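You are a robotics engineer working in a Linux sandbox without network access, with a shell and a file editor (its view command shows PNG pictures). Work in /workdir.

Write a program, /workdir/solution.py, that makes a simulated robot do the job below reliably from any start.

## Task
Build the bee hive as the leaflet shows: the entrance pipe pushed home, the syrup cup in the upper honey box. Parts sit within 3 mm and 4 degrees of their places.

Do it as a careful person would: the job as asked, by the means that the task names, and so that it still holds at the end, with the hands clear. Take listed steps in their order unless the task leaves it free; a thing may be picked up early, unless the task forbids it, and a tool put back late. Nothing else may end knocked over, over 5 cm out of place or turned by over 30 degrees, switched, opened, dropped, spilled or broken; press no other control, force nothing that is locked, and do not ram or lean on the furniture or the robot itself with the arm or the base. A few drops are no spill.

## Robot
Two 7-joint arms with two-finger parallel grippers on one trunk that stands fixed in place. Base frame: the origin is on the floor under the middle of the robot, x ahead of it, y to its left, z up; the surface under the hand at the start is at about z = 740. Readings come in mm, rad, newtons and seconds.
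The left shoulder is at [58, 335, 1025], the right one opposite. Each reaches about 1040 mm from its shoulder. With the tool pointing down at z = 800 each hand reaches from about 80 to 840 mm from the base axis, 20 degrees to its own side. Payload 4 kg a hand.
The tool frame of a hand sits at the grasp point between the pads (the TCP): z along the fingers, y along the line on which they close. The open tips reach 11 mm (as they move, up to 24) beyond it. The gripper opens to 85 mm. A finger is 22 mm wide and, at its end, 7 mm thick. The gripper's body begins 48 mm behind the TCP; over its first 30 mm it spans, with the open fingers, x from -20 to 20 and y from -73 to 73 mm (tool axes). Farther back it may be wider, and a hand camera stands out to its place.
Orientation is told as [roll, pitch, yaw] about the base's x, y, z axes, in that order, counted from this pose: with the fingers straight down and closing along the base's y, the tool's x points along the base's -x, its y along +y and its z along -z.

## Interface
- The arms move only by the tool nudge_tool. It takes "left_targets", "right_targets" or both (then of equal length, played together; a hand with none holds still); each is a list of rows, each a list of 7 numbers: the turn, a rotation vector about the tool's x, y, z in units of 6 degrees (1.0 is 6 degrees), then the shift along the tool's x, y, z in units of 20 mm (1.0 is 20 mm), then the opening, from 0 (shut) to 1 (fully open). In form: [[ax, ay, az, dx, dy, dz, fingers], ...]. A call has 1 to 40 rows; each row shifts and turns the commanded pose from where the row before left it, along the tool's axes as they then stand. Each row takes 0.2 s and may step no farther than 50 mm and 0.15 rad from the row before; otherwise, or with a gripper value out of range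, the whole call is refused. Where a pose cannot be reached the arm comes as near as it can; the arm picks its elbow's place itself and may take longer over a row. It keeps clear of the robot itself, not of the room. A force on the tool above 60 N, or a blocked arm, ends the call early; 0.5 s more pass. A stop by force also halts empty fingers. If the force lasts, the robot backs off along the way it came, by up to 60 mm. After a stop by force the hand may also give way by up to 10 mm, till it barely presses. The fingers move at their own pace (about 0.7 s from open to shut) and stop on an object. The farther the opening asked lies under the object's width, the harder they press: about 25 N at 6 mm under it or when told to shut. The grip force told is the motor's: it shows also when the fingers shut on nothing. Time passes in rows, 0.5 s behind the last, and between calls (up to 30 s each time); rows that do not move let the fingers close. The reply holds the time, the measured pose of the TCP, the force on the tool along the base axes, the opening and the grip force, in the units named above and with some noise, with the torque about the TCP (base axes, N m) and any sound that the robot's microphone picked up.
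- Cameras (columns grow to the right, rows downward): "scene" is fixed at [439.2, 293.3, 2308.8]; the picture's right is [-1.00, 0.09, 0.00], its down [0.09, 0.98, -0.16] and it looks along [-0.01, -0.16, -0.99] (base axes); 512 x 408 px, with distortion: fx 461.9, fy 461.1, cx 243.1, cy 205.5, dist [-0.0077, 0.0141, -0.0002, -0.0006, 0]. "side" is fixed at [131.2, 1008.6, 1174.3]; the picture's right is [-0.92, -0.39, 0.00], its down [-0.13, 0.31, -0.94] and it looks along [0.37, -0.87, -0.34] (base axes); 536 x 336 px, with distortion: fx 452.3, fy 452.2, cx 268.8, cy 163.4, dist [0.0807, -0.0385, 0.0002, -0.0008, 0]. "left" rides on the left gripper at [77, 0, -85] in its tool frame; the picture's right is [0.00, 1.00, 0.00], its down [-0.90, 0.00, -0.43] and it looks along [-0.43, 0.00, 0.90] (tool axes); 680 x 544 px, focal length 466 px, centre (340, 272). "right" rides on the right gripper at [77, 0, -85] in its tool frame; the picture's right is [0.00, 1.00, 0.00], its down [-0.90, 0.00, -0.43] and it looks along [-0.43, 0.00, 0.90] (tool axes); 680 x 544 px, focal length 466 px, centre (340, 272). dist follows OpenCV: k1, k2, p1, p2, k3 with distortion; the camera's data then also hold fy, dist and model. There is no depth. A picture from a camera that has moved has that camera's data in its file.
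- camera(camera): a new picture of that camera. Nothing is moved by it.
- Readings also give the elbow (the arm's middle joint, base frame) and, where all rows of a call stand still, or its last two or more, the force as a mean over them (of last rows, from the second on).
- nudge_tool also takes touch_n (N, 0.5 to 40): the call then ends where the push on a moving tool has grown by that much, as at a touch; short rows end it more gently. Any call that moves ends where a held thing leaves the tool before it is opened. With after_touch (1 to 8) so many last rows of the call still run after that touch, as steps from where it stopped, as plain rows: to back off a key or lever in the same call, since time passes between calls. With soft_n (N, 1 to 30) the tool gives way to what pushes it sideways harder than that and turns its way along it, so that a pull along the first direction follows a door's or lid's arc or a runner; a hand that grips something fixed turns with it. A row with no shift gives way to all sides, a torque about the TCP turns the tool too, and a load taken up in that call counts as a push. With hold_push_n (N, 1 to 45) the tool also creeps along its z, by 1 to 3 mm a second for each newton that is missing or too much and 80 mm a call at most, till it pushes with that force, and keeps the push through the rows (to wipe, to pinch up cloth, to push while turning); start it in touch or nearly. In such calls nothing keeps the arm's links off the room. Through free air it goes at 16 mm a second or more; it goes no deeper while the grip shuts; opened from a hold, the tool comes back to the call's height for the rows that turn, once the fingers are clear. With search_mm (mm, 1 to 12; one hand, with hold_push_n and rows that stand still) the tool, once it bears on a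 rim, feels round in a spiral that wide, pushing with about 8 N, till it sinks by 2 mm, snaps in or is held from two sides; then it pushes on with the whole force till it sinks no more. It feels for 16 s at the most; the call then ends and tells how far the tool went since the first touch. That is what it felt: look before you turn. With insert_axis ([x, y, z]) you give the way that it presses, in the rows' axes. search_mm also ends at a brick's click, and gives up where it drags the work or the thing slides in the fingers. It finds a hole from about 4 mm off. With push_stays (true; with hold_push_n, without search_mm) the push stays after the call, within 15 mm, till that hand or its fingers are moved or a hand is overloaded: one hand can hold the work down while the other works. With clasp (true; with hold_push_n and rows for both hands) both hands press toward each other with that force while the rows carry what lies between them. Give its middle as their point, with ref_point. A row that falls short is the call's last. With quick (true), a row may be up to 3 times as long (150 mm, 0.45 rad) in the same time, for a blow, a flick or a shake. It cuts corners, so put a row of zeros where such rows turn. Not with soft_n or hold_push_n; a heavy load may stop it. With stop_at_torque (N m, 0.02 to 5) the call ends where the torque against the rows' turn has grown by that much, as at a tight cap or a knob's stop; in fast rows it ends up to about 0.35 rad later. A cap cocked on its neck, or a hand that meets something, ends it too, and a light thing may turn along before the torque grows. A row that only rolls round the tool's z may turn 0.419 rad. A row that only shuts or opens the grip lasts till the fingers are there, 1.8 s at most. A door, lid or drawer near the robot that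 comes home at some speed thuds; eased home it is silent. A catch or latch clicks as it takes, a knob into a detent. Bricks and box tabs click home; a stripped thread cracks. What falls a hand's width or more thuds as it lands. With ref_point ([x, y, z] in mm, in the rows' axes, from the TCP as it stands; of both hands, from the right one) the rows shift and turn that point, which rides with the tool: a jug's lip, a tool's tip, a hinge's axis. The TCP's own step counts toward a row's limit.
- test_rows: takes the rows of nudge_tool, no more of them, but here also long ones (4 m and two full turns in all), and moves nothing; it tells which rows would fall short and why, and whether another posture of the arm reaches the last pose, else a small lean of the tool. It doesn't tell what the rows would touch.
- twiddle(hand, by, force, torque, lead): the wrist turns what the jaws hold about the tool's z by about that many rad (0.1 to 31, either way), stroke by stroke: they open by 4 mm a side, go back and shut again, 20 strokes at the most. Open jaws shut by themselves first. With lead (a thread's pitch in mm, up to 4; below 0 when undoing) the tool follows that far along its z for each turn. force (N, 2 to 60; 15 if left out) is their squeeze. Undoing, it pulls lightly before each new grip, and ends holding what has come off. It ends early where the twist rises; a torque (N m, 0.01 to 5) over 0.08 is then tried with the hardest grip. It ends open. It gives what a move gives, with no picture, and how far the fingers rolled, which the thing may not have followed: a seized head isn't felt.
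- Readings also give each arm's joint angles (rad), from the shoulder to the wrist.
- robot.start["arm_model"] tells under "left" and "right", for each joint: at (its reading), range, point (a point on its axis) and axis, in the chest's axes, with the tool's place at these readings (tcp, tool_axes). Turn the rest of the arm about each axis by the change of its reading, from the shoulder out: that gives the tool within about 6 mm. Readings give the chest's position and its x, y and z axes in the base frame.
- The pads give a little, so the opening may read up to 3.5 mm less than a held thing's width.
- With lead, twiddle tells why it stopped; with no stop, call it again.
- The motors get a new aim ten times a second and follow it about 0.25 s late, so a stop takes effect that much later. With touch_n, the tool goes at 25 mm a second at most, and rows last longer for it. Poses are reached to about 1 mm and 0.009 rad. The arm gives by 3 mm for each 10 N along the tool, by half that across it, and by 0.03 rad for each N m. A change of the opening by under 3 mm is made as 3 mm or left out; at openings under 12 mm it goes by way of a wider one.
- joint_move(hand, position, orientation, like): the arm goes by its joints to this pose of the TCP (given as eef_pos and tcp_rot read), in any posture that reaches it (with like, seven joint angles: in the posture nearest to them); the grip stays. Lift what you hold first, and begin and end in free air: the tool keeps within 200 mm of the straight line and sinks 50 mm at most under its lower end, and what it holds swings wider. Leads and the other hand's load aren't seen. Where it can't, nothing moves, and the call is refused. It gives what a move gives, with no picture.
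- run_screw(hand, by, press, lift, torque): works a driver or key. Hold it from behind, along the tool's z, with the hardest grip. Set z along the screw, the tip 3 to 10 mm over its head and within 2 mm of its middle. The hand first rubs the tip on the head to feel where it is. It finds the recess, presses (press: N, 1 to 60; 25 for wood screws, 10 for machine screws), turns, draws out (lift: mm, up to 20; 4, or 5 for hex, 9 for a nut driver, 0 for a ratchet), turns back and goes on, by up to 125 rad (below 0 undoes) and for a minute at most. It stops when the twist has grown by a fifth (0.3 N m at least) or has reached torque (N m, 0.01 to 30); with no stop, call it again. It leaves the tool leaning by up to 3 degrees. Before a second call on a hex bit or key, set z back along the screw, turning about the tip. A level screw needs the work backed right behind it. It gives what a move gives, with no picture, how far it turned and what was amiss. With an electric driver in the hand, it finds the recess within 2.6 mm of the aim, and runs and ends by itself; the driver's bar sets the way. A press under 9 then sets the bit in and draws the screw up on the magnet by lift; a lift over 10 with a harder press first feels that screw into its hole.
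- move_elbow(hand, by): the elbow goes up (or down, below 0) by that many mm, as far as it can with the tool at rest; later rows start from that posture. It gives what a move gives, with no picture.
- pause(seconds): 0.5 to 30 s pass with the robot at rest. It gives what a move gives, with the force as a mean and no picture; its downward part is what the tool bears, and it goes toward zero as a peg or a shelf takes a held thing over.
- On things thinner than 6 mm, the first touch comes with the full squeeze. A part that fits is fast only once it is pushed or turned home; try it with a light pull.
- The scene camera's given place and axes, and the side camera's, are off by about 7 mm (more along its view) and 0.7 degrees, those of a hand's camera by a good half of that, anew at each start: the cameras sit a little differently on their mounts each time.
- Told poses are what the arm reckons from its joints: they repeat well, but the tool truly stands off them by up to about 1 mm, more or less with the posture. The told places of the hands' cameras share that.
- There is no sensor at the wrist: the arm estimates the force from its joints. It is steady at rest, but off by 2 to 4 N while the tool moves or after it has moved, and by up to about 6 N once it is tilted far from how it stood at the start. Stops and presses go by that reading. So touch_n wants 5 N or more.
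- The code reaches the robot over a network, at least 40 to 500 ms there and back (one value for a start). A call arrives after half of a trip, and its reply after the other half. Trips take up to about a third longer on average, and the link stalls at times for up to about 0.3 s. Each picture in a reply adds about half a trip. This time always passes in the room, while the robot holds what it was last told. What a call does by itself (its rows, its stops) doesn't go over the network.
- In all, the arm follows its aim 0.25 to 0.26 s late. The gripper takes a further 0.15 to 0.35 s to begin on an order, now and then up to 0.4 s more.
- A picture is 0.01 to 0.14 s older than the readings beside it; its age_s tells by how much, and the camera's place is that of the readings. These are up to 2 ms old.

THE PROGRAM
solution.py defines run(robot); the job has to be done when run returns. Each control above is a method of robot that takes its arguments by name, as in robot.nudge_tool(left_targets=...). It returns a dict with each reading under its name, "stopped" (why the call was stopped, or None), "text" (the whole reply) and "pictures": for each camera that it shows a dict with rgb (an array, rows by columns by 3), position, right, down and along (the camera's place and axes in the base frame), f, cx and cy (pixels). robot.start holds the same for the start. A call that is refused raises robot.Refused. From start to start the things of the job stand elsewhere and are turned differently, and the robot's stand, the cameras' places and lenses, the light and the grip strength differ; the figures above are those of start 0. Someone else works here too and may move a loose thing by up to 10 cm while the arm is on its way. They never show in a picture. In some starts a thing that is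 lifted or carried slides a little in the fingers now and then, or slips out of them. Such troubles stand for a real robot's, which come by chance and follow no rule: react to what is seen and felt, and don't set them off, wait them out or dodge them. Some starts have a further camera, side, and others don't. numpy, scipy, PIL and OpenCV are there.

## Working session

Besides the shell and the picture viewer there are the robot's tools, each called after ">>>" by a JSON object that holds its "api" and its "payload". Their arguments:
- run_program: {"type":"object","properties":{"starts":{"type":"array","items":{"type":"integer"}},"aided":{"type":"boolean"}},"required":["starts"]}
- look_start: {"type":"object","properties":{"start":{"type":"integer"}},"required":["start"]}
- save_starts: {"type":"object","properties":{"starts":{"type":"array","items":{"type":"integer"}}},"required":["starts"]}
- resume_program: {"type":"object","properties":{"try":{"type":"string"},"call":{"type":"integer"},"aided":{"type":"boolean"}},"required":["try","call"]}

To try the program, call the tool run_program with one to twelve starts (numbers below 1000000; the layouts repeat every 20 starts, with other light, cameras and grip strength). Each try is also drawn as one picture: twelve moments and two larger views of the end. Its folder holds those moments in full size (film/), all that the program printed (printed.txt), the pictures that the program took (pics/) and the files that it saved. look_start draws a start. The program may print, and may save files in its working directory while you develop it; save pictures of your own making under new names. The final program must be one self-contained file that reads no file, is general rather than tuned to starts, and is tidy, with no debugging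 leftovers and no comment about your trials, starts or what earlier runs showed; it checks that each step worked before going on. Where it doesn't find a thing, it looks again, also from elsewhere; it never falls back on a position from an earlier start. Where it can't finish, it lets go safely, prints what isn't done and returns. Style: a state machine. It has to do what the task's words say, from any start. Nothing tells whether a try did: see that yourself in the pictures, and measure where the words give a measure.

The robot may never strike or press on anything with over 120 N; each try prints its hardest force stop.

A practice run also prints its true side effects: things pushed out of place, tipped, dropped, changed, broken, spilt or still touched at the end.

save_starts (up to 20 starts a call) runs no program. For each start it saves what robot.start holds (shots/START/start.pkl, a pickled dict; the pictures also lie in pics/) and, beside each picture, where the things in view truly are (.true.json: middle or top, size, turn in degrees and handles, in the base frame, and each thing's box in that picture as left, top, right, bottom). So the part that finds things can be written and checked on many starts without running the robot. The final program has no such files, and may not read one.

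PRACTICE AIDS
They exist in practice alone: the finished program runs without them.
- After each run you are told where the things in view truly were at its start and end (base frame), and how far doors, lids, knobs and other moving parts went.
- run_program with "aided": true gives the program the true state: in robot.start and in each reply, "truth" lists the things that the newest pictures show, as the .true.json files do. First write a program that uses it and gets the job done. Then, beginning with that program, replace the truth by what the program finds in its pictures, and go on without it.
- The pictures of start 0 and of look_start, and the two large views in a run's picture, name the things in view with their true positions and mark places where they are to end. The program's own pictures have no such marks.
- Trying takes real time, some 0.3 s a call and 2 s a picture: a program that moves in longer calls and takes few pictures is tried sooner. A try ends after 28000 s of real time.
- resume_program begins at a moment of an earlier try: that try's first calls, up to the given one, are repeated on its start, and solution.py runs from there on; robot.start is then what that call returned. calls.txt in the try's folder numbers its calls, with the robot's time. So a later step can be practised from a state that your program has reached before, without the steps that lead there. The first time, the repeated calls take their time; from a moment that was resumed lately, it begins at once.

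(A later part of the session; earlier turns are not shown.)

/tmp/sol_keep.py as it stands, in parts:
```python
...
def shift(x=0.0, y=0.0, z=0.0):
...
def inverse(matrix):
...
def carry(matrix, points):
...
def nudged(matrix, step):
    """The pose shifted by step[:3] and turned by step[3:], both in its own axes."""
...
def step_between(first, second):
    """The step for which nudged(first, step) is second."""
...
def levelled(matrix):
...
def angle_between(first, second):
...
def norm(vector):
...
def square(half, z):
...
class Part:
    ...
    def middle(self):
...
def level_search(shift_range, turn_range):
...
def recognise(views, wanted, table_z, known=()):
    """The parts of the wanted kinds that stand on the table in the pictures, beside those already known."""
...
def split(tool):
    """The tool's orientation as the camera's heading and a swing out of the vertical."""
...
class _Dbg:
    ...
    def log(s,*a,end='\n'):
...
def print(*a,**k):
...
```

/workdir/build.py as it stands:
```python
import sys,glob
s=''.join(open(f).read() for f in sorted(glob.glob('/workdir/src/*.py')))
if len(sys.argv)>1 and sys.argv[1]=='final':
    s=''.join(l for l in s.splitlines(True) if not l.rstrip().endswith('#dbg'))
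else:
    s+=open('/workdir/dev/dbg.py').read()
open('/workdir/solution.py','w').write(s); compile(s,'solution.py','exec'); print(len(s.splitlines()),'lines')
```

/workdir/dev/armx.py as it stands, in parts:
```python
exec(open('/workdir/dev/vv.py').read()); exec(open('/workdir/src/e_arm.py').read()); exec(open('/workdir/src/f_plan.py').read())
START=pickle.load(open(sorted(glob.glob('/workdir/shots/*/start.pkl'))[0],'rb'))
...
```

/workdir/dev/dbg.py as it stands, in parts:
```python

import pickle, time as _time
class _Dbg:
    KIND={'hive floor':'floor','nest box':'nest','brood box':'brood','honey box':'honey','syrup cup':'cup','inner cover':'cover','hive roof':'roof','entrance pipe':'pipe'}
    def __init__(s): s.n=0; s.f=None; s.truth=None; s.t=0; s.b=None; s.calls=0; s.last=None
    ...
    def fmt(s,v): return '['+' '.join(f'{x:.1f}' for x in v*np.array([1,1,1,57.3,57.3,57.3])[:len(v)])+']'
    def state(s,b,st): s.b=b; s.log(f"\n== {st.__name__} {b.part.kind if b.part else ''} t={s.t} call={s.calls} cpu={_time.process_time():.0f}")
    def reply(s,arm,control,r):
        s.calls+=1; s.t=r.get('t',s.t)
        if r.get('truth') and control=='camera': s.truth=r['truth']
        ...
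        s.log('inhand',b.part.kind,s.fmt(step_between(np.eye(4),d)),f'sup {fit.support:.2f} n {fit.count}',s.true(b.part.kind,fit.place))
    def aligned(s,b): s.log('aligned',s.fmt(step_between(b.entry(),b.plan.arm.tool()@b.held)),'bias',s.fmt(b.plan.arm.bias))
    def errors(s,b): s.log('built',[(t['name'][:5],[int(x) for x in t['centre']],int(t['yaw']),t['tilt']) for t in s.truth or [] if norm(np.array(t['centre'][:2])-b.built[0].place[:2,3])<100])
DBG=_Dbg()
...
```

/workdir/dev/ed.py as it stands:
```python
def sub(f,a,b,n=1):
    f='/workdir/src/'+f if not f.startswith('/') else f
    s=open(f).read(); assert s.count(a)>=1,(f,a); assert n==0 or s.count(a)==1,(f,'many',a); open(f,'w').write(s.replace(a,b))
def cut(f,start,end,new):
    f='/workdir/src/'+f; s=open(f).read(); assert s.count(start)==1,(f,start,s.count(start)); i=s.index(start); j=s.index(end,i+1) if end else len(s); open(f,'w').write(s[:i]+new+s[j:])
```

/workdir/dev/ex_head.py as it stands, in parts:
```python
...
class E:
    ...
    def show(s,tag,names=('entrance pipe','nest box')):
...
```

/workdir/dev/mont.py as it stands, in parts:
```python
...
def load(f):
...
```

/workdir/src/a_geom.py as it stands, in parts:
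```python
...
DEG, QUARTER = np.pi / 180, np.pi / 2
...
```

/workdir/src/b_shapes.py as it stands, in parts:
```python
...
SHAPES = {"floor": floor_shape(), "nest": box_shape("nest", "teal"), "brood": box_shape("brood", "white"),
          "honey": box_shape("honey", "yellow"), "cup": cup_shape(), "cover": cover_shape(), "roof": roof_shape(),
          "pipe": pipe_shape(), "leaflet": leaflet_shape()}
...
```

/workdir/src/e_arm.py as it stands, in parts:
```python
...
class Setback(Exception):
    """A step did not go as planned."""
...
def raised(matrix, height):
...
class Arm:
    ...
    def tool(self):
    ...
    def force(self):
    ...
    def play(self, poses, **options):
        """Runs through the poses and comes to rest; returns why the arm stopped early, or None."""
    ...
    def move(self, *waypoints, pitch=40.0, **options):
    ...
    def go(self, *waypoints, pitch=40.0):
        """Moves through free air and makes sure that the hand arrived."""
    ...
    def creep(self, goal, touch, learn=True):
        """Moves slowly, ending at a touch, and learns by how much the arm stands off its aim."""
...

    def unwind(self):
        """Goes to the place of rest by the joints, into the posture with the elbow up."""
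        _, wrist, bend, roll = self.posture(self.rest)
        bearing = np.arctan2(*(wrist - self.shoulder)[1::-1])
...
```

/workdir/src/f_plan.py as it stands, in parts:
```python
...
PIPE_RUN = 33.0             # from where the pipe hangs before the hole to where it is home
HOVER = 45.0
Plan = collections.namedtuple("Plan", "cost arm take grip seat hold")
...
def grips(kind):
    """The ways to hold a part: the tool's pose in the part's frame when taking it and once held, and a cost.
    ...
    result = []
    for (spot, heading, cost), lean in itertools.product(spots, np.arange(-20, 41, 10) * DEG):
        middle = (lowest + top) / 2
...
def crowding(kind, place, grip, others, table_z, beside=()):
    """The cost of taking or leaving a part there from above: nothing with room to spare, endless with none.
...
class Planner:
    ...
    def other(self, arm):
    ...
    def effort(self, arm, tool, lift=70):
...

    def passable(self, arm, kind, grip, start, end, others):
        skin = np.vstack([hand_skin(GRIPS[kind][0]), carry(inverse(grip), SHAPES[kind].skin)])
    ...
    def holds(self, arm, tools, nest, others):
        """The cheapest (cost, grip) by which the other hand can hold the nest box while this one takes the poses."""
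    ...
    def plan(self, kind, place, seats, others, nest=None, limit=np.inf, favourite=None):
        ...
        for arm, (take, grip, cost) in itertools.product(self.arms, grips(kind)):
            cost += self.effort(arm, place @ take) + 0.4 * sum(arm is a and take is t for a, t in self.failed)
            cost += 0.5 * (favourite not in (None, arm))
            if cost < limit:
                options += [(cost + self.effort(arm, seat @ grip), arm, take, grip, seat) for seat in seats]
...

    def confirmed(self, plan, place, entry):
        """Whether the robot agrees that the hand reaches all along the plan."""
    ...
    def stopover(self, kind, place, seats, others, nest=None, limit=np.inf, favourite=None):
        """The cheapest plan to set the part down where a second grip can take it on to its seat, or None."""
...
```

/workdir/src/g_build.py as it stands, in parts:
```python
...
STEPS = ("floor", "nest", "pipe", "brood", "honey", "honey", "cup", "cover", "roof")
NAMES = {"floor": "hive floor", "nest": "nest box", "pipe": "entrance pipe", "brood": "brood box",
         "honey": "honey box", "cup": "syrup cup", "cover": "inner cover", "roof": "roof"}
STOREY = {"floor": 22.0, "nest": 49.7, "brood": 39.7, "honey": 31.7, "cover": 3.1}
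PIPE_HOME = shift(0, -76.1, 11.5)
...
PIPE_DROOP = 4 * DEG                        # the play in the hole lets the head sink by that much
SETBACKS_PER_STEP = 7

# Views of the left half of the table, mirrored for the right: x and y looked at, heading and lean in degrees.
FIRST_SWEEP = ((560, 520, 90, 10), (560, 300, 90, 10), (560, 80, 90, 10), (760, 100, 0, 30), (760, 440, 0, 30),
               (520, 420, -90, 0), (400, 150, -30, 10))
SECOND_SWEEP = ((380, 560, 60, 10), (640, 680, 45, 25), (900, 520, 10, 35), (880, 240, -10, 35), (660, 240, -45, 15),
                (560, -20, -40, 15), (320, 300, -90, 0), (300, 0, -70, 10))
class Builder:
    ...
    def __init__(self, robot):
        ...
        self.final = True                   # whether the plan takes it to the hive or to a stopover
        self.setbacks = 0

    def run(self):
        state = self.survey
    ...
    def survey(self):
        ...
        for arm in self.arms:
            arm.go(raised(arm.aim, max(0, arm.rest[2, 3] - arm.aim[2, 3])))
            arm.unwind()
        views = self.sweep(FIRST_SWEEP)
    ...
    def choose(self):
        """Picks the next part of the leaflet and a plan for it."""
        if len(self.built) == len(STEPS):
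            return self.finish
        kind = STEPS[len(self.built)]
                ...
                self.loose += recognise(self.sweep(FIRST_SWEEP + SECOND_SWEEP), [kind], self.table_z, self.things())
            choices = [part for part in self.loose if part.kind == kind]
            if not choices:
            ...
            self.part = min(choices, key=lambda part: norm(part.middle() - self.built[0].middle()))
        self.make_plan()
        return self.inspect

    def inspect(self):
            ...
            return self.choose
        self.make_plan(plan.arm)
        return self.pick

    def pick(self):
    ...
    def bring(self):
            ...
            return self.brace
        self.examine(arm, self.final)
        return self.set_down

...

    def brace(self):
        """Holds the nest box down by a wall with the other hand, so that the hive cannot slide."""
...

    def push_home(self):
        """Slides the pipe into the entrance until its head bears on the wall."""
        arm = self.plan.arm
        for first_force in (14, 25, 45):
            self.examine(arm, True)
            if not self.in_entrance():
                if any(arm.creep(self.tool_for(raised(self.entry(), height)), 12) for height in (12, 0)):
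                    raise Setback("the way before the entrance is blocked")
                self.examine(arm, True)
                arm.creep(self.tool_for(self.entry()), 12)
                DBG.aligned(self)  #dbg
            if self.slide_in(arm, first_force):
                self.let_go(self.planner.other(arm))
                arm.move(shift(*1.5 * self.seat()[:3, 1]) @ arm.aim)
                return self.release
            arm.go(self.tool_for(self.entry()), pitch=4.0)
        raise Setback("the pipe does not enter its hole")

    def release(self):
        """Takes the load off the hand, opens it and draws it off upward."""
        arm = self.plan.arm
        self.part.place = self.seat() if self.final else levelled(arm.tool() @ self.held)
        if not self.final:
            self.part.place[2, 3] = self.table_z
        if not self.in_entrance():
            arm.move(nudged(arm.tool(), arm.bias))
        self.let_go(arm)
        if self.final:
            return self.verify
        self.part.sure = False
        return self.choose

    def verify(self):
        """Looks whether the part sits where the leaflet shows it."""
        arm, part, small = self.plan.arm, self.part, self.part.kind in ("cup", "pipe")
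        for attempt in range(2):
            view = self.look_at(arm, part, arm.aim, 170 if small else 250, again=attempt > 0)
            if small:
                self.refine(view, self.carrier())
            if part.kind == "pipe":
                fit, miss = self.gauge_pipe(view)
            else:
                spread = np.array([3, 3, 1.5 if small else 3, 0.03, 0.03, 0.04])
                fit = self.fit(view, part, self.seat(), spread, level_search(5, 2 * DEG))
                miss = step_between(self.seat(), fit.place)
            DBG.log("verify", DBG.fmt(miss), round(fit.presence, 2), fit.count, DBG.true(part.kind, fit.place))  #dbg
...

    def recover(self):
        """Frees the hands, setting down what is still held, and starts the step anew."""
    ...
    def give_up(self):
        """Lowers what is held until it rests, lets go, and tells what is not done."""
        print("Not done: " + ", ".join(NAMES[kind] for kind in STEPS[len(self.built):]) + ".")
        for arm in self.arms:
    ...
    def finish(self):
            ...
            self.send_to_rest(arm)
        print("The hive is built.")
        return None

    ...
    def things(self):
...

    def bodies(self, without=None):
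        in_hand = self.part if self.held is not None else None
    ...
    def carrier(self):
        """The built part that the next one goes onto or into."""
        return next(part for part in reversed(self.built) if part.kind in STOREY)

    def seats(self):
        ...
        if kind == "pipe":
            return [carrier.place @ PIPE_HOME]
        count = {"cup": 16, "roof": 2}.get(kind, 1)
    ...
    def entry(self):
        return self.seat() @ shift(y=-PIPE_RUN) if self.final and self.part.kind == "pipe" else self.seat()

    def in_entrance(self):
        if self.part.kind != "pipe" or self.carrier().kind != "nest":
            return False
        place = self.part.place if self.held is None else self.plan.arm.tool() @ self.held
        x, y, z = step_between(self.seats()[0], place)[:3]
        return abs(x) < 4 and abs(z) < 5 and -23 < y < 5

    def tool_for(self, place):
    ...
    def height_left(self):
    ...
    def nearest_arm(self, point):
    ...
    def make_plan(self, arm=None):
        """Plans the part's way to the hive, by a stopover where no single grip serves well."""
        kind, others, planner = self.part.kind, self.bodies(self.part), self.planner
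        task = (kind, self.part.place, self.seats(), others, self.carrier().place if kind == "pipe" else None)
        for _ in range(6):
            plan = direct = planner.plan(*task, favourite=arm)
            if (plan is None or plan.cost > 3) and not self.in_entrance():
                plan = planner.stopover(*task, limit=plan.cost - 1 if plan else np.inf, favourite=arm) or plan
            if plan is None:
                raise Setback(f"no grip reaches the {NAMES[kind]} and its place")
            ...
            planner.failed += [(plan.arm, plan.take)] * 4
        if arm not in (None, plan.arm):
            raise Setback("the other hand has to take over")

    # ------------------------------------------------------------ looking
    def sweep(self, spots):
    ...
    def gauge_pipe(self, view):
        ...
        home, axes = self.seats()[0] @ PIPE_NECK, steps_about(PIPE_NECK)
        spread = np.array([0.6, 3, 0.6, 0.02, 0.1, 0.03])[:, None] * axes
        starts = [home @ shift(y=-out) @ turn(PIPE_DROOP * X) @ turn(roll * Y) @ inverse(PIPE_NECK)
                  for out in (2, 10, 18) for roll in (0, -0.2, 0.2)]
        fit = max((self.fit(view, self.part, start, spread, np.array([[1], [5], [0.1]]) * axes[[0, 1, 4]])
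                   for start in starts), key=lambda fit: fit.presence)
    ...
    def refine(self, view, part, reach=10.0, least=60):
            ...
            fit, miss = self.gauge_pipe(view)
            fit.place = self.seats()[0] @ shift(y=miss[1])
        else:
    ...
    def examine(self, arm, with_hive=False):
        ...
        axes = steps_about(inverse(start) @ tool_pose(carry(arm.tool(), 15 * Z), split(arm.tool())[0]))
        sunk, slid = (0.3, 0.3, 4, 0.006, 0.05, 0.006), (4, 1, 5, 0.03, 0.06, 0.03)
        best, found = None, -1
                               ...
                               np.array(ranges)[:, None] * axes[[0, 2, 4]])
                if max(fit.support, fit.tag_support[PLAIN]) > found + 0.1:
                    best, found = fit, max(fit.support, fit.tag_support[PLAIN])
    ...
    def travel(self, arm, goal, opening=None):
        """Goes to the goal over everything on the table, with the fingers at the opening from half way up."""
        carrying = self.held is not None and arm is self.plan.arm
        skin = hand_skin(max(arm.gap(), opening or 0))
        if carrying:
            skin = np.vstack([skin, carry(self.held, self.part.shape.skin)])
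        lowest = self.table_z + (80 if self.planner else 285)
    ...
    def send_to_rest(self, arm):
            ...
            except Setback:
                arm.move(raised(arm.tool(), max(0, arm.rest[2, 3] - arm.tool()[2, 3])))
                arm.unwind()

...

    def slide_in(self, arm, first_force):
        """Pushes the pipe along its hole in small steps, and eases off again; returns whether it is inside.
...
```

>>> {"api": "resume_program", "payload": {"try": "019_start7", "call": 151, "aided": true}}

```text
start 7: the program ran to its end; ended at 298 s after 1 calls; force stops 0; side effects: hive nest is still touched; hive entrance is still touched; picture: runs/020_start7/film.png
truly, at the start (base frame, mm): hive floor middle [508.0, 141.0, 757.0], turned -85.0 degrees; nest box middle [384.0, 323.0, 771.0], turned 171.0 degrees; brood box middle [589.0, -59.0, 766.0], turned -121.0 degrees; honey box middle [411.0, -52.0, 762.0], turned -178.0 degrees; honey box middle [575.0, 324.0, 762.0], turned -69.0 degrees; syrup cup middle [432.0, 475.0, 752.0], turned -115.0 degrees; inner cover middle [650.0, 591.0, 750.0], turned 63.0 degrees; hive roof middle [581.0, -305.0, 772.0], turned -162.0 degrees; entrance pipe middle [410.0, -250.0, 752.0], turned -13.0 degrees
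truly, at the end (base frame, mm): hive floor middle [521.0, 147.0, 757.0], turned -84.0 degrees; nest box middle [537.0, 148.0, 794.0], turned -84.0 degrees; brood box middle [589.0, -59.0, 766.0], turned -121.0 degrees; honey box middle [411.0, -52.0, 762.0], turned -178.0 degrees; honey box middle [575.0, 324.0, 762.0], turned -69.0 degrees; syrup cup middle [432.0, 475.0, 752.0], turned -115.0 degrees; inner cover middle [650.0, 591.0, 750.0], turned 63.0 degrees; hive roof middle [581.0, -305.0, 772.0], turned -162.0 degrees; entrance pipe middle [474.0, 141.0, 786.0], turned -84.0 degrees; hive leaflet middle [839.0, 235.0, 873.0], turned -102.0 degrees
now out 0.8 side 0.3 yaw 0.0 tilt 2 z [773.0, 798.0] nest [538.0, 148.0, 794.0] 0 R [449.9, 138.6, 803.7] [-8.4, 0.9, -1.9] 24.0 L [593.4, 153.4, 813.3] [8.1, 1.6, 1.5]
18.0 [-0.012, -0.004, 1.677] [0.0, -0.335, 0.11]
```

```bash
cd /workdir && cat dev/ex_head.py > solution.py; cat >> solution.py <<'E'

def run(robot):
    e=E(robot,{'left':6,'right':12}); e.cam='right'
    e.show('now')
E
```

```text
(no output)
```

>>> {"api": "resume_program", "payload": {"try": "019_start7", "call": 153, "aided": true}}

```text
start 7: the program ran to its end; ended at 301 s after 1 calls; force stops 0; side effects: hive entrance is still touched; picture: runs/021_start7/film.png
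truly, at the start (base frame, mm): hive floor middle [508.0, 141.0, 757.0], turned -85.0 degrees; nest box middle [384.0, 323.0, 771.0], turned 171.0 degrees; brood box middle [589.0, -59.0, 766.0], turned -121.0 degrees; honey box middle [411.0, -52.0, 762.0], turned -178.0 degrees; honey box middle [575.0, 324.0, 762.0], turned -69.0 degrees; syrup cup middle [432.0, 475.0, 752.0], turned -115.0 degrees; inner cover middle [650.0, 591.0, 750.0], turned 63.0 degrees; hive roof middle [581.0, -305.0, 772.0], turned -162.0 degrees; entrance pipe middle [410.0, -250.0, 752.0], turned -13.0 degrees
truly, at the end (base frame, mm): hive floor middle [523.0, 146.0, 757.0], turned -84.0 degrees; nest box middle [541.0, 148.0, 794.0], turned -84.0 degrees; brood box middle [589.0, -59.0, 766.0], turned -121.0 degrees; honey box middle [411.0, -52.0, 762.0], turned -178.0 degrees; honey box middle [575.0, 324.0, 762.0], turned -69.0 degrees; syrup cup middle [432.0, 475.0, 752.0], turned -115.0 degrees; inner cover middle [650.0, 591.0, 750.0], turned 63.0 degrees; hive roof middle [581.0, -305.0, 772.0], turned -162.0 degrees; entrance pipe middle [477.0, 141.0, 787.0], turned -84.0 degrees; hive leaflet middle [839.0, 235.0, 873.0], turned -102.0 degrees
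now out 0.8 side 0.3 yaw 0.0 tilt 2 z [774.0, 800.0] nest [541.0, 148.0, 794.0] 1 R [453.0, 138.3, 804.8] [-4.5, 1.6, -1.7] 24.0 L [592.9, 152.5, 813.5] [-0.4, 0.0, -0.2]
```

>>> {"api": "resume_program", "payload": {"try": "019_start7", "call": 155, "aided": true}}

```text
start 7: the program ran to its end; ended at 303 s after 1 calls; force stops 0; side effects: hive entrance is still touched; picture: runs/022_start7/film.png
truly, at the start (base frame, mm): hive floor middle [508.0, 141.0, 757.0], turned -85.0 degrees; nest box middle [384.0, 323.0, 771.0], turned 171.0 degrees; brood box middle [589.0, -59.0, 766.0], turned -121.0 degrees; honey box middle [411.0, -52.0, 762.0], turned -178.0 degrees; honey box middle [575.0, 324.0, 762.0], turned -69.0 degrees; syrup cup middle [432.0, 475.0, 752.0], turned -115.0 degrees; inner cover middle [650.0, 591.0, 750.0], turned 63.0 degrees; hive roof middle [581.0, -305.0, 772.0], turned -162.0 degrees; entrance pipe middle [410.0, -250.0, 752.0], turned -13.0 degrees
truly, at the end (base frame, mm): hive floor middle [525.0, 146.0, 757.0], turned -84.0 degrees; nest box middle [543.0, 148.0, 794.0], turned -84.0 degrees; brood box middle [589.0, -59.0, 766.0], turned -121.0 degrees; honey box middle [411.0, -52.0, 762.0], turned -178.0 degrees; honey box middle [575.0, 324.0, 762.0], turned -69.0 degrees; syrup cup middle [432.0, 475.0, 752.0], turned -115.0 degrees; inner cover middle [650.0, 591.0, 750.0], turned 63.0 degrees; hive roof middle [581.0, -305.0, 772.0], turned -162.0 degrees; entrance pipe middle [479.0, 141.0, 786.0], turned -84.0 degrees; hive leaflet middle [839.0, 235.0, 873.0], turned -102.0 degrees
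now out 0.8 side 0.3 yaw 0.0 tilt 2 z [773.0, 799.0] nest [543.0, 148.0, 794.0] 0 R [455.0, 138.3, 804.3] [-4.6, 1.4, -1.7] 24.0 L [592.7, 152.1, 843.3] [-0.7, 0.4, -1.5]
```

>>> {"api": "resume_program", "payload": {"try": "019_start7", "call": 157, "aided": true}}

```text
start 7: the program ran to its end; ended at 306 s after 1 calls; force stops 0; side effects: none; picture: runs/023_start7/film.png
truly, at the start (base frame, mm): hive floor middle [508.0, 141.0, 757.0], turned -85.0 degrees; nest box middle [384.0, 323.0, 771.0], turned 171.0 degrees; brood box middle [589.0, -59.0, 766.0], turned -121.0 degrees; honey box middle [411.0, -52.0, 762.0], turned -178.0 degrees; honey box middle [575.0, 324.0, 762.0], turned -69.0 degrees; syrup cup middle [432.0, 475.0, 752.0], turned -115.0 degrees; inner cover middle [650.0, 591.0, 750.0], turned 63.0 degrees; hive roof middle [581.0, -305.0, 772.0], turned -162.0 degrees; entrance pipe middle [410.0, -250.0, 752.0], turned -13.0 degrees
truly, at the end (base frame, mm): hive floor middle [526.0, 145.0, 757.0], turned -84.0 degrees; nest box middle [544.0, 146.0, 793.0], turned -83.0 degrees; brood box middle [589.0, -59.0, 766.0], turned -121.0 degrees; honey box middle [411.0, -52.0, 762.0], turned -178.0 degrees; honey box middle [575.0, 324.0, 762.0], turned -69.0 degrees; syrup cup middle [432.0, 475.0, 752.0], turned -115.0 degrees; inner cover middle [650.0, 591.0, 750.0], turned 63.0 degrees; hive roof middle [581.0, -305.0, 772.0], turned -162.0 degrees; entrance pipe middle [478.0, 138.0, 785.0], turned -83.0 degrees; hive leaflet middle [839.0, 235.0, 873.0], turned -102.0 degrees
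now out 2.9 side -0.1 yaw 0.0 tilt 5 z [771.0, 799.0] nest [544.0, 146.0, 793.0] 0 R [455.7, 135.6, 805.8] [-1.6, 1.1, -2.4] 39.6 L [592.8, 152.1, 843.4] [-0.7, 0.5, -1.6]
```

```bash
cd /workdir && cp /tmp/sol_keep.py solution.py; cat > dev/chain.py <<'E'
import sys,glob,pickle,re,numpy as np
errs=[]
for d in sorted(sum([glob.glob('/workdir/runs/'+a) for a in sys.argv[1:]],[])):
    L=open(d+'/log.txt').read().split('\n')
    b=[eval(l.strip()[6:]) for l in L if l.strip().startswith('built')]
    if not b or not b[-1] or len(b)<5: continue
    b=b[-1]; f=[x for x in b if x[0]=='hive ' and x[1][2]<770][0]; y=np.radians(f[2]); R=np.array([[np.cos(y),-np.sin(y)],[np.sin(y),np.cos(y)]])
    c=np.array(f[1][:2])+17.5*R[:,1]
    s=sorted([x for x in b if x is not f and x[0] not in('entra','syrup')],key=lambda x:x[1][2])
    true=np.array([(np.array(x[1][:2])-c)@R for x in s])
    p=pickle.load(open(sorted(glob.glob(d+'/v*.pkl'))[-1],'rb'))
    B=[T for k,T,cur,built in p['things'] if built and k not in('pipe','cup')]
    ch=np.array([(np.linalg.inv(B[0])@T)[:2,3] for T in B[1:]])
    n=min(len(ch),len(true))
    print(d[-11:],'true',' '.join(f'({a:.1f},{b:.1f})' for a,b in true[:n]),'| chain-true',' '.join(f'({a:.1f},{b:.1f})' for a,b in ch[:n]-true[:n]))
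E
python3 dev/chain.py '019_*'
```

```text
019_start10 true (0.8,0.7) (0.7,1.7) (1.7,1.8) (1.5,2.8) (2.5,3.0) | chain-true (0.1,0.2) (0.5,-0.0) (-0.1,0.4) (0.6,-0.2) (0.4,0.3)
019_start11 true (-0.2,0.6) (-0.2,0.6) (0.9,-0.3) (0.9,-0.3) (1.0,-1.3) | chain-true (-0.9,-1.0) (-1.1,-1.1) (-1.5,-0.4) (-1.1,-1.7) (-1.5,-1.1)
019_start12 true (-1.0,1.5) (-0.9,0.5) (-1.9,0.4) (-2.9,0.4) (-2.9,-0.6) | chain-true (0.0,-1.1) (0.2,0.4) (0.4,-0.3) (0.6,-1.1) (0.4,-0.5)
019_start13 true (0.3,-0.5) (-0.7,-0.5) (-0.7,-1.5) (-1.7,-0.5) (-1.7,-1.5) | chain-true (-0.8,0.9) (-0.5,0.3) (-1.2,0.1) (-0.7,-0.7) (-0.2,0.1)
/019_start3 true (-0.7,1.1) (-0.7,1.1) (-1.3,0.3) (-1.8,-0.6) (-1.8,-0.6) | chain-true (1.1,-0.5) (1.7,0.1) (2.2,0.1) (1.9,0.8) (2.2,0.1)
/019_start4 true (0.5,0.9) (0.5,0.9) (1.5,1.1) (2.3,2.3) (3.4,1.5) | chain-true (-0.5,-1.4) (-0.3,-1.4) (-0.5,-0.3) (-0.3,-0.8) (-1.1,-0.2)
/019_start5 true (-0.4,0.5) (-1.3,1.6) (-1.3,1.6) (-1.3,2.6) (-1.3,3.6) | chain-true (-0.2,-0.1) (-1.0,-0.8) (-0.5,-1.2) (-1.6,-1.5) (-0.8,-1.9)
/019_start6 true (-1.0,0.5) (-1.0,0.5) (-1.0,1.5) (-1.0,1.5) (-2.0,1.5) | chain-true (1.2,-0.1) (0.5,0.3) (0.1,-0.4) (-0.1,-0.3) (2.0,0.4)
/019_start7 true (-0.1,-0.5) (-0.1,-0.5) (-0.1,0.5) (0.9,0.5) | chain-true (-0.1,1.4) (-0.9,0.7) (-0.9,0.7) (-0.9,-0.2)
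/019_start8 true (0.9,-0.5) (0.9,-0.5) (0.8,-1.5) (-0.1,-0.5) (0.9,-0.5) | chain-true (-0.8,1.2) (0.6,-0.6) (0.1,-0.3) (0.4,-1.7) (-0.3,-1.1)
/019_start9 true (-0.8,-0.4) (-0.9,-1.4) (-0.9,-1.4) (-1.8,-0.3) (-1.8,-0.3) | chain-true (0.4,0.2) (0.1,0.5) (0.0,1.3) (1.0,0.0) (0.4,0.8)
```

```bash
cd /workdir && cp -r src /tmp/src_019 && cat > /tmp/e1.py <<'E'
exec(open('/workdir/dev/ed.py').read())
G='g_build.py'
sub(G,'''SETBACKS_PER_STEP = 7
''','''PIPE_FORCES = (9, 9, 9, 25, 45)             # the last push of the pipe in its first and further tries
SETBACKS_PER_STEP = 7
''')
sub(G,'''        self.setbacks = 0

    def run''','''        self.setbacks = self.pushes = 0     # setbacks in this step, and pushes of the pipe so far
        self.pipe_home = False

    def run''')
cut(G,'''        if len(self.built) == len(STEPS):
            return self.finish''','''            choices = [part''','''        if not self.to_do():
            return self.finish
        kind = self.to_do()[0]
        for part in [part for part in self.loose if not part.sure]:
            self.sight(self.nearest_arm(part.middle()), part, needed=part is self.part)
        if self.part is None:
            if sum(part.kind == kind for part in self.loose) < self.to_do().count(kind):
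                self.loose += recognise(self.sweep(FIRST_SWEEP + SECOND_SWEEP), [kind], self.table_z, self.things())
''')
sub(G,'''        self.make_plan()
        return self.inspect
''','''        self.make_plan()
        return self.inspect
''')
sub(G,'''        self.make_plan(plan.arm)
        return self.pick
''','''        self.make_plan(plan.arm)
        return self.pick if self.plan.arm is plan.arm else self.inspect
''')
sub(G,'''        if arm not in (None, plan.arm):
            raise Setback("the other hand has to take over")
''','')
cut(G,'''        self.examine(arm, self.final)
        return self.set_down''','''    def brace''','''        with contextlib.suppress(*[] if self.final else [Setback]):
            self.examine(arm, self.final)
        return self.set_down if self.final else self.put_down

    def put_down(self):
        """Lowers the part until it rests on the table."""
        arm = self.plan.arm
        self.check_grip(arm)
        any(arm.creep(self.tool_for(raised(self.seat(), height)), 10) for height in (25, 10, -3))
        if self.height_left() > 20:
            raise Setback(f"the {NAMES[self.part.kind]} meets something on its way down")
        return self.release

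    def set_down(self):
        """Lowers the part until it bears on its seat, over the pegs or into the ring."""
        arm, stacked = self.plan.arm, self.part.kind != "cup"
        for attempt in range(3):
            if attempt:
                arm.go(self.tool_for(raised(self.seat(), HOVER)), pitch=10.0)
                self.examine(arm, True)
            heights = (32, 23, 18, 7) if stacked else (25, 15, 10)
            stopped = any(arm.creep(self.tool_for(raised(self.seat(), height)), 12) for height in heights)
            DBG.aligned(self)  #dbg
            if not stopped and self.height_left() < heights[-1] + 2:
                seat = shift(*self.toward_axis()) @ self.seat() if stacked else self.seat()
                any(arm.creep(self.tool_for(raised(seat, height)), 12) for height in (4, 1.5) if stacked)
                arm.creep(self.tool_for(raised(seat, -4)), 20 if stacked else 10, learn=False)
            self.check_grip(arm)
            if attempt and 2.5 < self.height_left() < 16:
                arm.play([arm.aim], hold_push_n=10, search_mm=3, insert_axis=(-Z @ arm.aim[:3, :3]).tolist())
            DBG.log("left", round(self.height_left(), 1), "F", arm.force().round(0), "aside", self.toward_axis().round(1))  #dbg
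            if self.height_left() < 2.5:
                return self.release
        raise Setback(f"the {NAMES[self.part.kind]} does not go down onto its place")

''')
cut(G,'''    def push_home''','''    def release''','''    def push_home(self):
        """Slides the pipe into the entrance, feeling round for the hole where its tip meets the wall."""
        arm = self.plan.arm
        if not self.in_entrance():
            self.examine(arm, True)
            if any(arm.creep(self.tool_for(raised(self.entry(), height)), 12) for height in (12, 0)):
                raise Setback("the way before the entrance is blocked")
            self.examine(arm, True)
            DBG.spoil(self)  #dbg
        measured = self.held
        for x, z in ((0, 0), (0, 3), (0, -3), (3, 0), (-3, 0), (2, 5), (-2, -5)):
            if not self.in_entrance():
                self.held = measured @ shift(x=x, z=z)
                any(arm.creep(self.tool_for(self.entry()), 12) for _ in range(2))
                DBG.aligned(self)  #dbg
            if self.slide_in(arm):
                self.pushes += 1
                self.let_go(self.planner.other(arm))
                arm.move(shift(*1.5 * self.seat()[:3, 1]) @ arm.aim)
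                return self.release
            arm.go(self.tool_for(self.entry()), pitch=4.0)
        self.held = measured
        raise Setback("the pipe does not enter its hole")

''')
cut(G,'''        if not self.in_entrance():
            arm.move(nudged(arm.tool(), arm.bias))''','''    def recover''','''        if not self.in_entrance():
            arm.move(nudged(arm.tool(), arm.bias))
        self.let_go(arm)
        if self.final:
            return self.verify_pipe if self.part.kind == "pipe" else self.verify
        self.part.sure = False
        return self.choose

    def verify(self):
        """Looks whether the part sits where the leaflet shows it."""
        arm, part, cup = self.plan.arm, self.part, self.part.kind == "cup"
        limits = (2.5, 2.5, 3, 0.07, 0.07, np.inf) if cup else (4.5, 4.5, 3, 0.04, 0.04, 0.05)
        for attempt in range(2):
            view = self.look_at(arm, part, self.seat() @ self.plan.grip, 170 if cup else 250, again=attempt > 0)
            if cup:
                self.refine(view, self.carrier())
            fit = self.fit(view, part, self.seat(), np.array([3, 3, 1.5 if cup else 3, 0.03, 0.03, 0.04]),
                           level_search(5, 2 * DEG))
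            miss = step_between(self.seat(), fit.place)
            DBG.log("verify", DBG.fmt(miss), round(fit.presence, 2), fit.count, DBG.true(part.kind, fit.place))  #dbg
            if fit.presence > 0.5 and (np.abs(miss) < limits).all():
                break
        else:
            raise Setback(f"the {NAMES[part.kind]} does not sit right")
        self.refine(view, part)
        part.place = levelled(part.place)
        print(f"The {NAMES[part.kind]} is in place.")
        self.note_built()
        if cup or "pipe" in self.to_do():
            return self.choose
        self.part = next(part for part in self.built if part.kind == "pipe")
        self.built.remove(self.part)
        self.loose.append(self.part)
        self.part.place = self.seats()[0]
        return self.verify_pipe

    def verify_pipe(self):
        """Gauges the pipe in the entrance, and has it pushed again unless it is home and square."""
        first, nest = self.carrier().kind == "nest", self.built[1]
        arm = self.plan.arm if first else self.nearest_arm(carry(nest.place, -300 * Y))
        for attempt in range(2 if first else 1):
            view = self.look_at(arm, self.part, distance=170, again=attempt > 0)
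            located = self.refine(view, nest)
            fit, miss = self.gauge_pipe(view)
            DBG.log("verify", DBG.fmt(miss), round(fit.presence, 2), fit.count, DBG.true("pipe", fit.place))  #dbg
            if located and fit.presence > 0.5 and fit.count > 50:
                out, roll = -miss[1], abs(miss[4])
                self.pipe_home = out < 2.6 and roll < 4 * DEG
                good = self.pipe_home and not (first and (out > 1.9 or roll > 2 * DEG) and self.pushes < 3)
                self.part.place = self.seats()[0] @ shift(y=-out)
                if not good and self.pushes < len(PIPE_FORCES):
                    with contextlib.suppress(Setback):
                        self.make_plan()
                        return self.inspect
                break
        else:
            if first:
                raise Setback("the entrance pipe is not to be seen in its hole")
        if first and self.pipe_home:
            print("The entrance pipe is home.")
        self.note_built()
        return self.choose

''')
sub(G,'''", ".join(NAMES[kind] for kind in STEPS[len(self.built):]) + ".")''','''", ".join(NAMES[kind] for kind in self.to_do()) + ".")''')
sub(G,'''        print("The hive is built.")
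''','''        print("The hive is built." if self.pipe_home else "Not done: the entrance pipe is not quite home.")
''')
sub(G,'''    def bodies(self, without=None):''','''    def to_do(self):
        steps = list(STEPS)
        for part in self.built:
            steps.remove(part.kind)
        return steps

    def note_built(self):
        self.loose.remove(self.part)
        self.built.append(self.part)
        self.part, self.setbacks, self.planner.failed = None, 0, []
        DBG.errors(self)  #dbg

    def bodies(self, without=None):''')
sub(G,'''        """The built part that the next one goes onto or into."""
        return next(part for part in reversed(self.built) if part.kind in STOREY)
''','''        """The top storey of the hive so far."""
        return next(part for part in reversed(self.built) if part.kind not in ("cup", "pipe"))

    def toward_axis(self):
        """A small level shift that spends the pegs' play on bringing the hive back over the floor's middle."""
        way = 1.5 * (self.built[0].place - self.carrier().place)[:2, 3]
        return way * 1.8 / max(norm(way), 1.8)
''')
sub(G,'''            return [carrier.place @ PIPE_HOME]''','''            return [self.built[1].place @ PIPE_HOME]''')
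sub(G,'''        if self.part.kind != "pipe" or self.carrier().kind != "nest":
            return False''','''        if self.part.kind != "pipe":
            return False''')
sub(G,'''return abs(x) < 4 and abs(z) < 5 and -23 < y < 5''','''return abs(x) < 4 and abs(z) < 5 and -19 < y < 5''')
sub(G,'''        task = (kind, self.part.place, self.seats(), others, self.carrier().place if kind == "pipe" else None)
        for _ in range(6):
            plan = direct = planner.plan(*task, favourite=arm)
            if (plan is None or plan.cost > 3) and not self.in_entrance():
                plan = planner.stopover(*task, limit=plan.cost - 1 if plan else np.inf, favourite=arm) or plan
''','''        task = (kind, self.part.place, self.seats(), others, self.built[1].place if kind == "pipe" else None)
        firm = PIPE_FORCES[min(self.pushes, len(PIPE_FORCES) - 1)] > PIPE_FORCES[0] and self.carrier().kind == "nest"
        for _ in range(6):
            if self.in_entrance():
                plan = direct = planner.push(self.seats()[0], others, task[-1], firm, arm)
            else:
                plan = direct = planner.plan(*task, favourite=arm)
                if plan is None or plan.cost > 3:
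                    plan = planner.stopover(*task, limit=plan.cost - 1 if plan else np.inf, favourite=arm) or plan
''')
sub(G,'''        return self.seat() @ shift(y=-PIPE_RUN) if self.final and self.part.kind == "pipe" else self.seat()''',
'''        return self.seat() @ shift(y=-PIPE_RUN) if self.final and self.part.kind == "pipe" else self.seat()''')
sub(G,'''        spread = np.array([0.6, 3, 0.6, 0.02, 0.1, 0.03])[:, None] * axes''','''        spread = np.array([1, 3, 0.6, 0.02, 0.1, 0.03])[:, None] * axes''')
sub(G,'''np.array([[1], [5], [0.1]]) * axes''','''np.array([[2], [5], [0.1]]) * axes''')
sub(G,'''            fit.place = self.seats()[0] @ shift(y=miss[1])''','''            fit.place = self.seats()[0] @ shift(*miss[:2])''')
cut(G,'''        sunk, slid = (0.3''','''                if max(fit.support''','''        twist = 0.1 * (part.kind == "cover")        # it can turn about its round knob
        sunk, slid = (0.3, 0.3, 4, 0.006, 0.05, 0.006 + twist), (4, 1, 5, 0.03, 0.06, 0.03 + twist)
        trials = ((sunk, (1, 0, 4, 0, 0.04, twist / 4)), (sunk, (1, 0, 14, 0, 0.12, twist)),
                  (slid, (7, 0, 12, 0, 0.12, twist)), (slid, (15, 0, 15, 0, 0.3, 3 * twist)))
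        best, found = None, -1
        for spread, ranges in np.array(trials)[..., None] * axes:
            if found < 0.62:
                fit = self.fit(view, part, start, spread, ranges[ranges.any(1)])
''')
sub(G,'''        carrying = self.held is not None and arm is self.plan.arm
        skin''','''        carrying = self.held is not None and arm is self.plan.arm
        if arm.flipped() and not carrying:
            arm.unwind()
        skin''')
sub(G,'''                arm.move(raised(arm.tool(), max(0, arm.rest[2, 3] - arm.tool()[2, 3])))
                arm.unwind()''','''                arm.unwind()''')
sub(G,'''            arm.go(raised(arm.aim, max(0, arm.rest[2, 3] - arm.aim[2, 3])))
''','')
cut(G,'''    def slide_in''','''def run(robot)''','''    def slide_in(self, arm):
        """Pushes the pipe along its hole in small steps, and eases off again; returns whether it is inside."""
        holder, seat = self.planner.other(arm), self.seat()
        anchor, axis, free_force = inverse(holder.tool()) @ seat, seat[:3, 1], arm.force()
        along = np.concatenate([axis @ arm.aim[:3, :3], np.zeros(3)])
        last_force = PIPE_FORCES[min(self.pushes, len(PIPE_FORCES) - 1)]
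        goal = arm.tool() if self.in_entrance() else self.tool_for(self.entry())
        for _ in range(25):
            goal = shift(*3 * axis) @ goal
            stopped = arm.move(nudged(goal, arm.bias), pitch=1.5)
            self.check_grip(arm)
            home = seat if self.plan.hold is None else holder.tool() @ anchor
            out, push = -step_between(home, arm.tool() @ self.held)[1], (free_force - arm.force()) @ axis
            miss = step_between(arm.tool(), goal)
            if out > 25:
                arm.bias = arm.bias + 0.6 * (miss - (miss @ along) * along)
            DBG.log(f"<{out:.1f} {push:.0f}N {DBG.fmt(step_between(home, arm.tool() @ self.held)[[0, 2]])}>", end="")  #dbg
            limit = 7 if out > 18 else 40 if out > 4 else last_force
            if stopped or push > limit or out < -3 or norm((home - seat)[:3, 3]) > 3 + limit / 3:
                break
        arm.bias = arm.bias - (arm.bias @ along) * along
        arm.move(nudged(arm.tool(), arm.bias), pitch=2.0)
        self.move_to(self.built[1], (seat if self.plan.hold is None else holder.tool() @ anchor) @ inverse(PIPE_HOME))
        return out < 18


''')
A='e_arm.py'
sub(A,'''    def unwind(self):
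        """Goes to the place of rest by the joints, into the posture with the elbow up."""
''','''    def flipped(self):
        """Whether the shoulder has swung over backward, where its first joint soon meets its stop."""
        first, second = self.reading[self.name + "_joint angles"][:2]
        return second < -0.1 or abs(first) > 2

    def unwind(self):
        """Rises and goes to the place of rest by the joints, into the posture with the elbow up."""
        self.move(raised(self.aim, max(0, self.rest[2, 3] - self.aim[2, 3])))
''')
P='f_plan.py'
sub(P,'''    def confirmed(self''','''    def push(self, seat, others, nest, firm, favourite=None):
        """The cheapest plan to push the pipe on in its hole, or None; for a firm push the box is held."""
        apart, plans = [body for body in others if body[1] is not nest], []
        for arm, (take, grip, cost) in itertools.product(self.arms, grips("pipe")):
            cost += self.effort(arm, seat @ grip) + self.dislike(arm, take, favourite)
            if np.isfinite(cost) and angle_between(take, grip) < DEG:
                cost += crowding("pipe", seat, grip, apart, self.table_z, [(SHAPES["nest"], nest)])
                extra, hold = self.holds(arm, [seat @ grip], nest, apart) if firm and np.isfinite(cost) else (0, None)
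                plans.append(Plan(cost + min(extra, 6.0), arm, take, grip, seat, hold))
        return min((plan for plan in plans if np.isfinite(plan.cost)), key=lambda plan: plan.cost, default=None)

    def confirmed(self''')
sub(P,'''            cost += self.effort(arm, place @ take) + 0.4 * sum(arm is a and take is t for a, t in self.failed)
            cost += 0.5 * (favourite not in (None, arm))
''','''            cost += self.effort(arm, place @ take) + self.dislike(arm, take, favourite)
''')
sub(P,'''    def passable(self''','''    def dislike(self, arm, take, favourite):
        """The extra cost of a grip that has failed before, and of a change of hands."""
        return 0.4 * sum(arm is a and take is t for a, t in self.failed) + 0.5 * (favourite not in (None, arm))

    def passable(self''')
sub(P,'''np.arange(-20, 41, 10) * DEG):''','''np.arange(-40 if kind == "pipe" else -20, 41, 10) * DEG):''')
sub('/workdir/dev/dbg.py','''    def aligned(s,b)''','''    def spoil(s,b):
        if SPOIL is not None: b.held=b.held@shift(*SPOIL)
    def aligned(s,b)''')
sub('/workdir/dev/dbg.py','''    def state(s,b,st): s.b=b;''','''    def state(s,b,st):
        if STOP_AT and st.__name__=='choose' and b.built and STOP_AT in [p.kind for p in b.built]: b.to_do=lambda:[]
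        s.b=b;''')
sub('/workdir/dev/dbg.py','''import pickle, time as _time
''','''import pickle, time as _time
SPOIL=None; STOP_AT=None
''')
sub('/workdir/build.py','''    s+=open('/workdir/dev/dbg.py').read()
''','''    s+=open('/workdir/dev/dbg.py').read()+''.join(a+'\\n' for a in sys.argv[1:])
''')
E
python3 /tmp/e1.py && python3 build.py && cat dev/vp.py | head -30
```

```text
1804 lines
import pickle,glob,sys
from scipy.spatial import ConvexHull
exec(open('/workdir/src/a_geom.py').read()); exec(open('/workdir/src/b_shapes.py').read()); exec(open('/workdir/src/c_fit.py').read()); exec(open('/workdir/src/d_find.py').read())
KIND={'hive floor':'floor','nest box':'nest','brood box':'brood','honey box':'honey','syrup cup':'cup','inner cover':'cover','hive roof':'roof','entrance pipe':'pipe'}
def true_pose(t):
    k=KIND[t['name']]; T=upright(t['centre'][0],t['centre'][1],740 if t['foot_top_z'][0]<742 else t['foot_top_z'][0],t['yaw']*DEG)
    if k=='floor': T=T@shift(0,17.5,0)
    if k=='pipe': T=T@shift(0,-12.5,0)
    return k,T
def tool_of(read,h):
    return pose(read[h+'_eef_pos'],Rotation.from_euler('xyz',read[h+'_tcp_rot']).as_matrix()@np.diag([-1,1,-1.]))
def draw(view,items,s=2,gain=1.2):
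    im=cv2.resize(np.clip(view.rgb[:,:,::-1]*gain,0,255).astype(np.uint8),None,fx=s,fy=s,interpolation=cv2.INTER_CUBIC)
    for sh,T,others in items:
        o=Outline(view,sh,T,others)
        if len(o.pixels)==0: continue
        off,cl=o.matches(2)
        for p,f,c in zip(o.pixels,off,cl):
            cv2.circle(im,tuple(int(round(v)) for v in (p+0.5)*s-0.5),1,(0,255,0) if abs(f)<1 and c>0.3 else (255,0,255),-1)
    return im
def draw_solids(im,view,sh,T,s=1):
    for n,d,c in sh.solids:
        w=carry(T,c); px=view.project(w)
        if (carry(inverse(view.camera),w)[:,2]>1).all():
            cv2.polylines(im,[cv2.convexHull(((px+0.5)*s).astype(np.int32))],True,(255,255,0),1)

def load_run(d,pat='p*_sv.pkl'):
    truth=[true_pose(t) for t in pickle.load(open(d+'/truth0.pkl','rb')) if t['name'] in KIND]
    views=[]
    for f in sorted(glob.glob(d+'/'+pat)):
```

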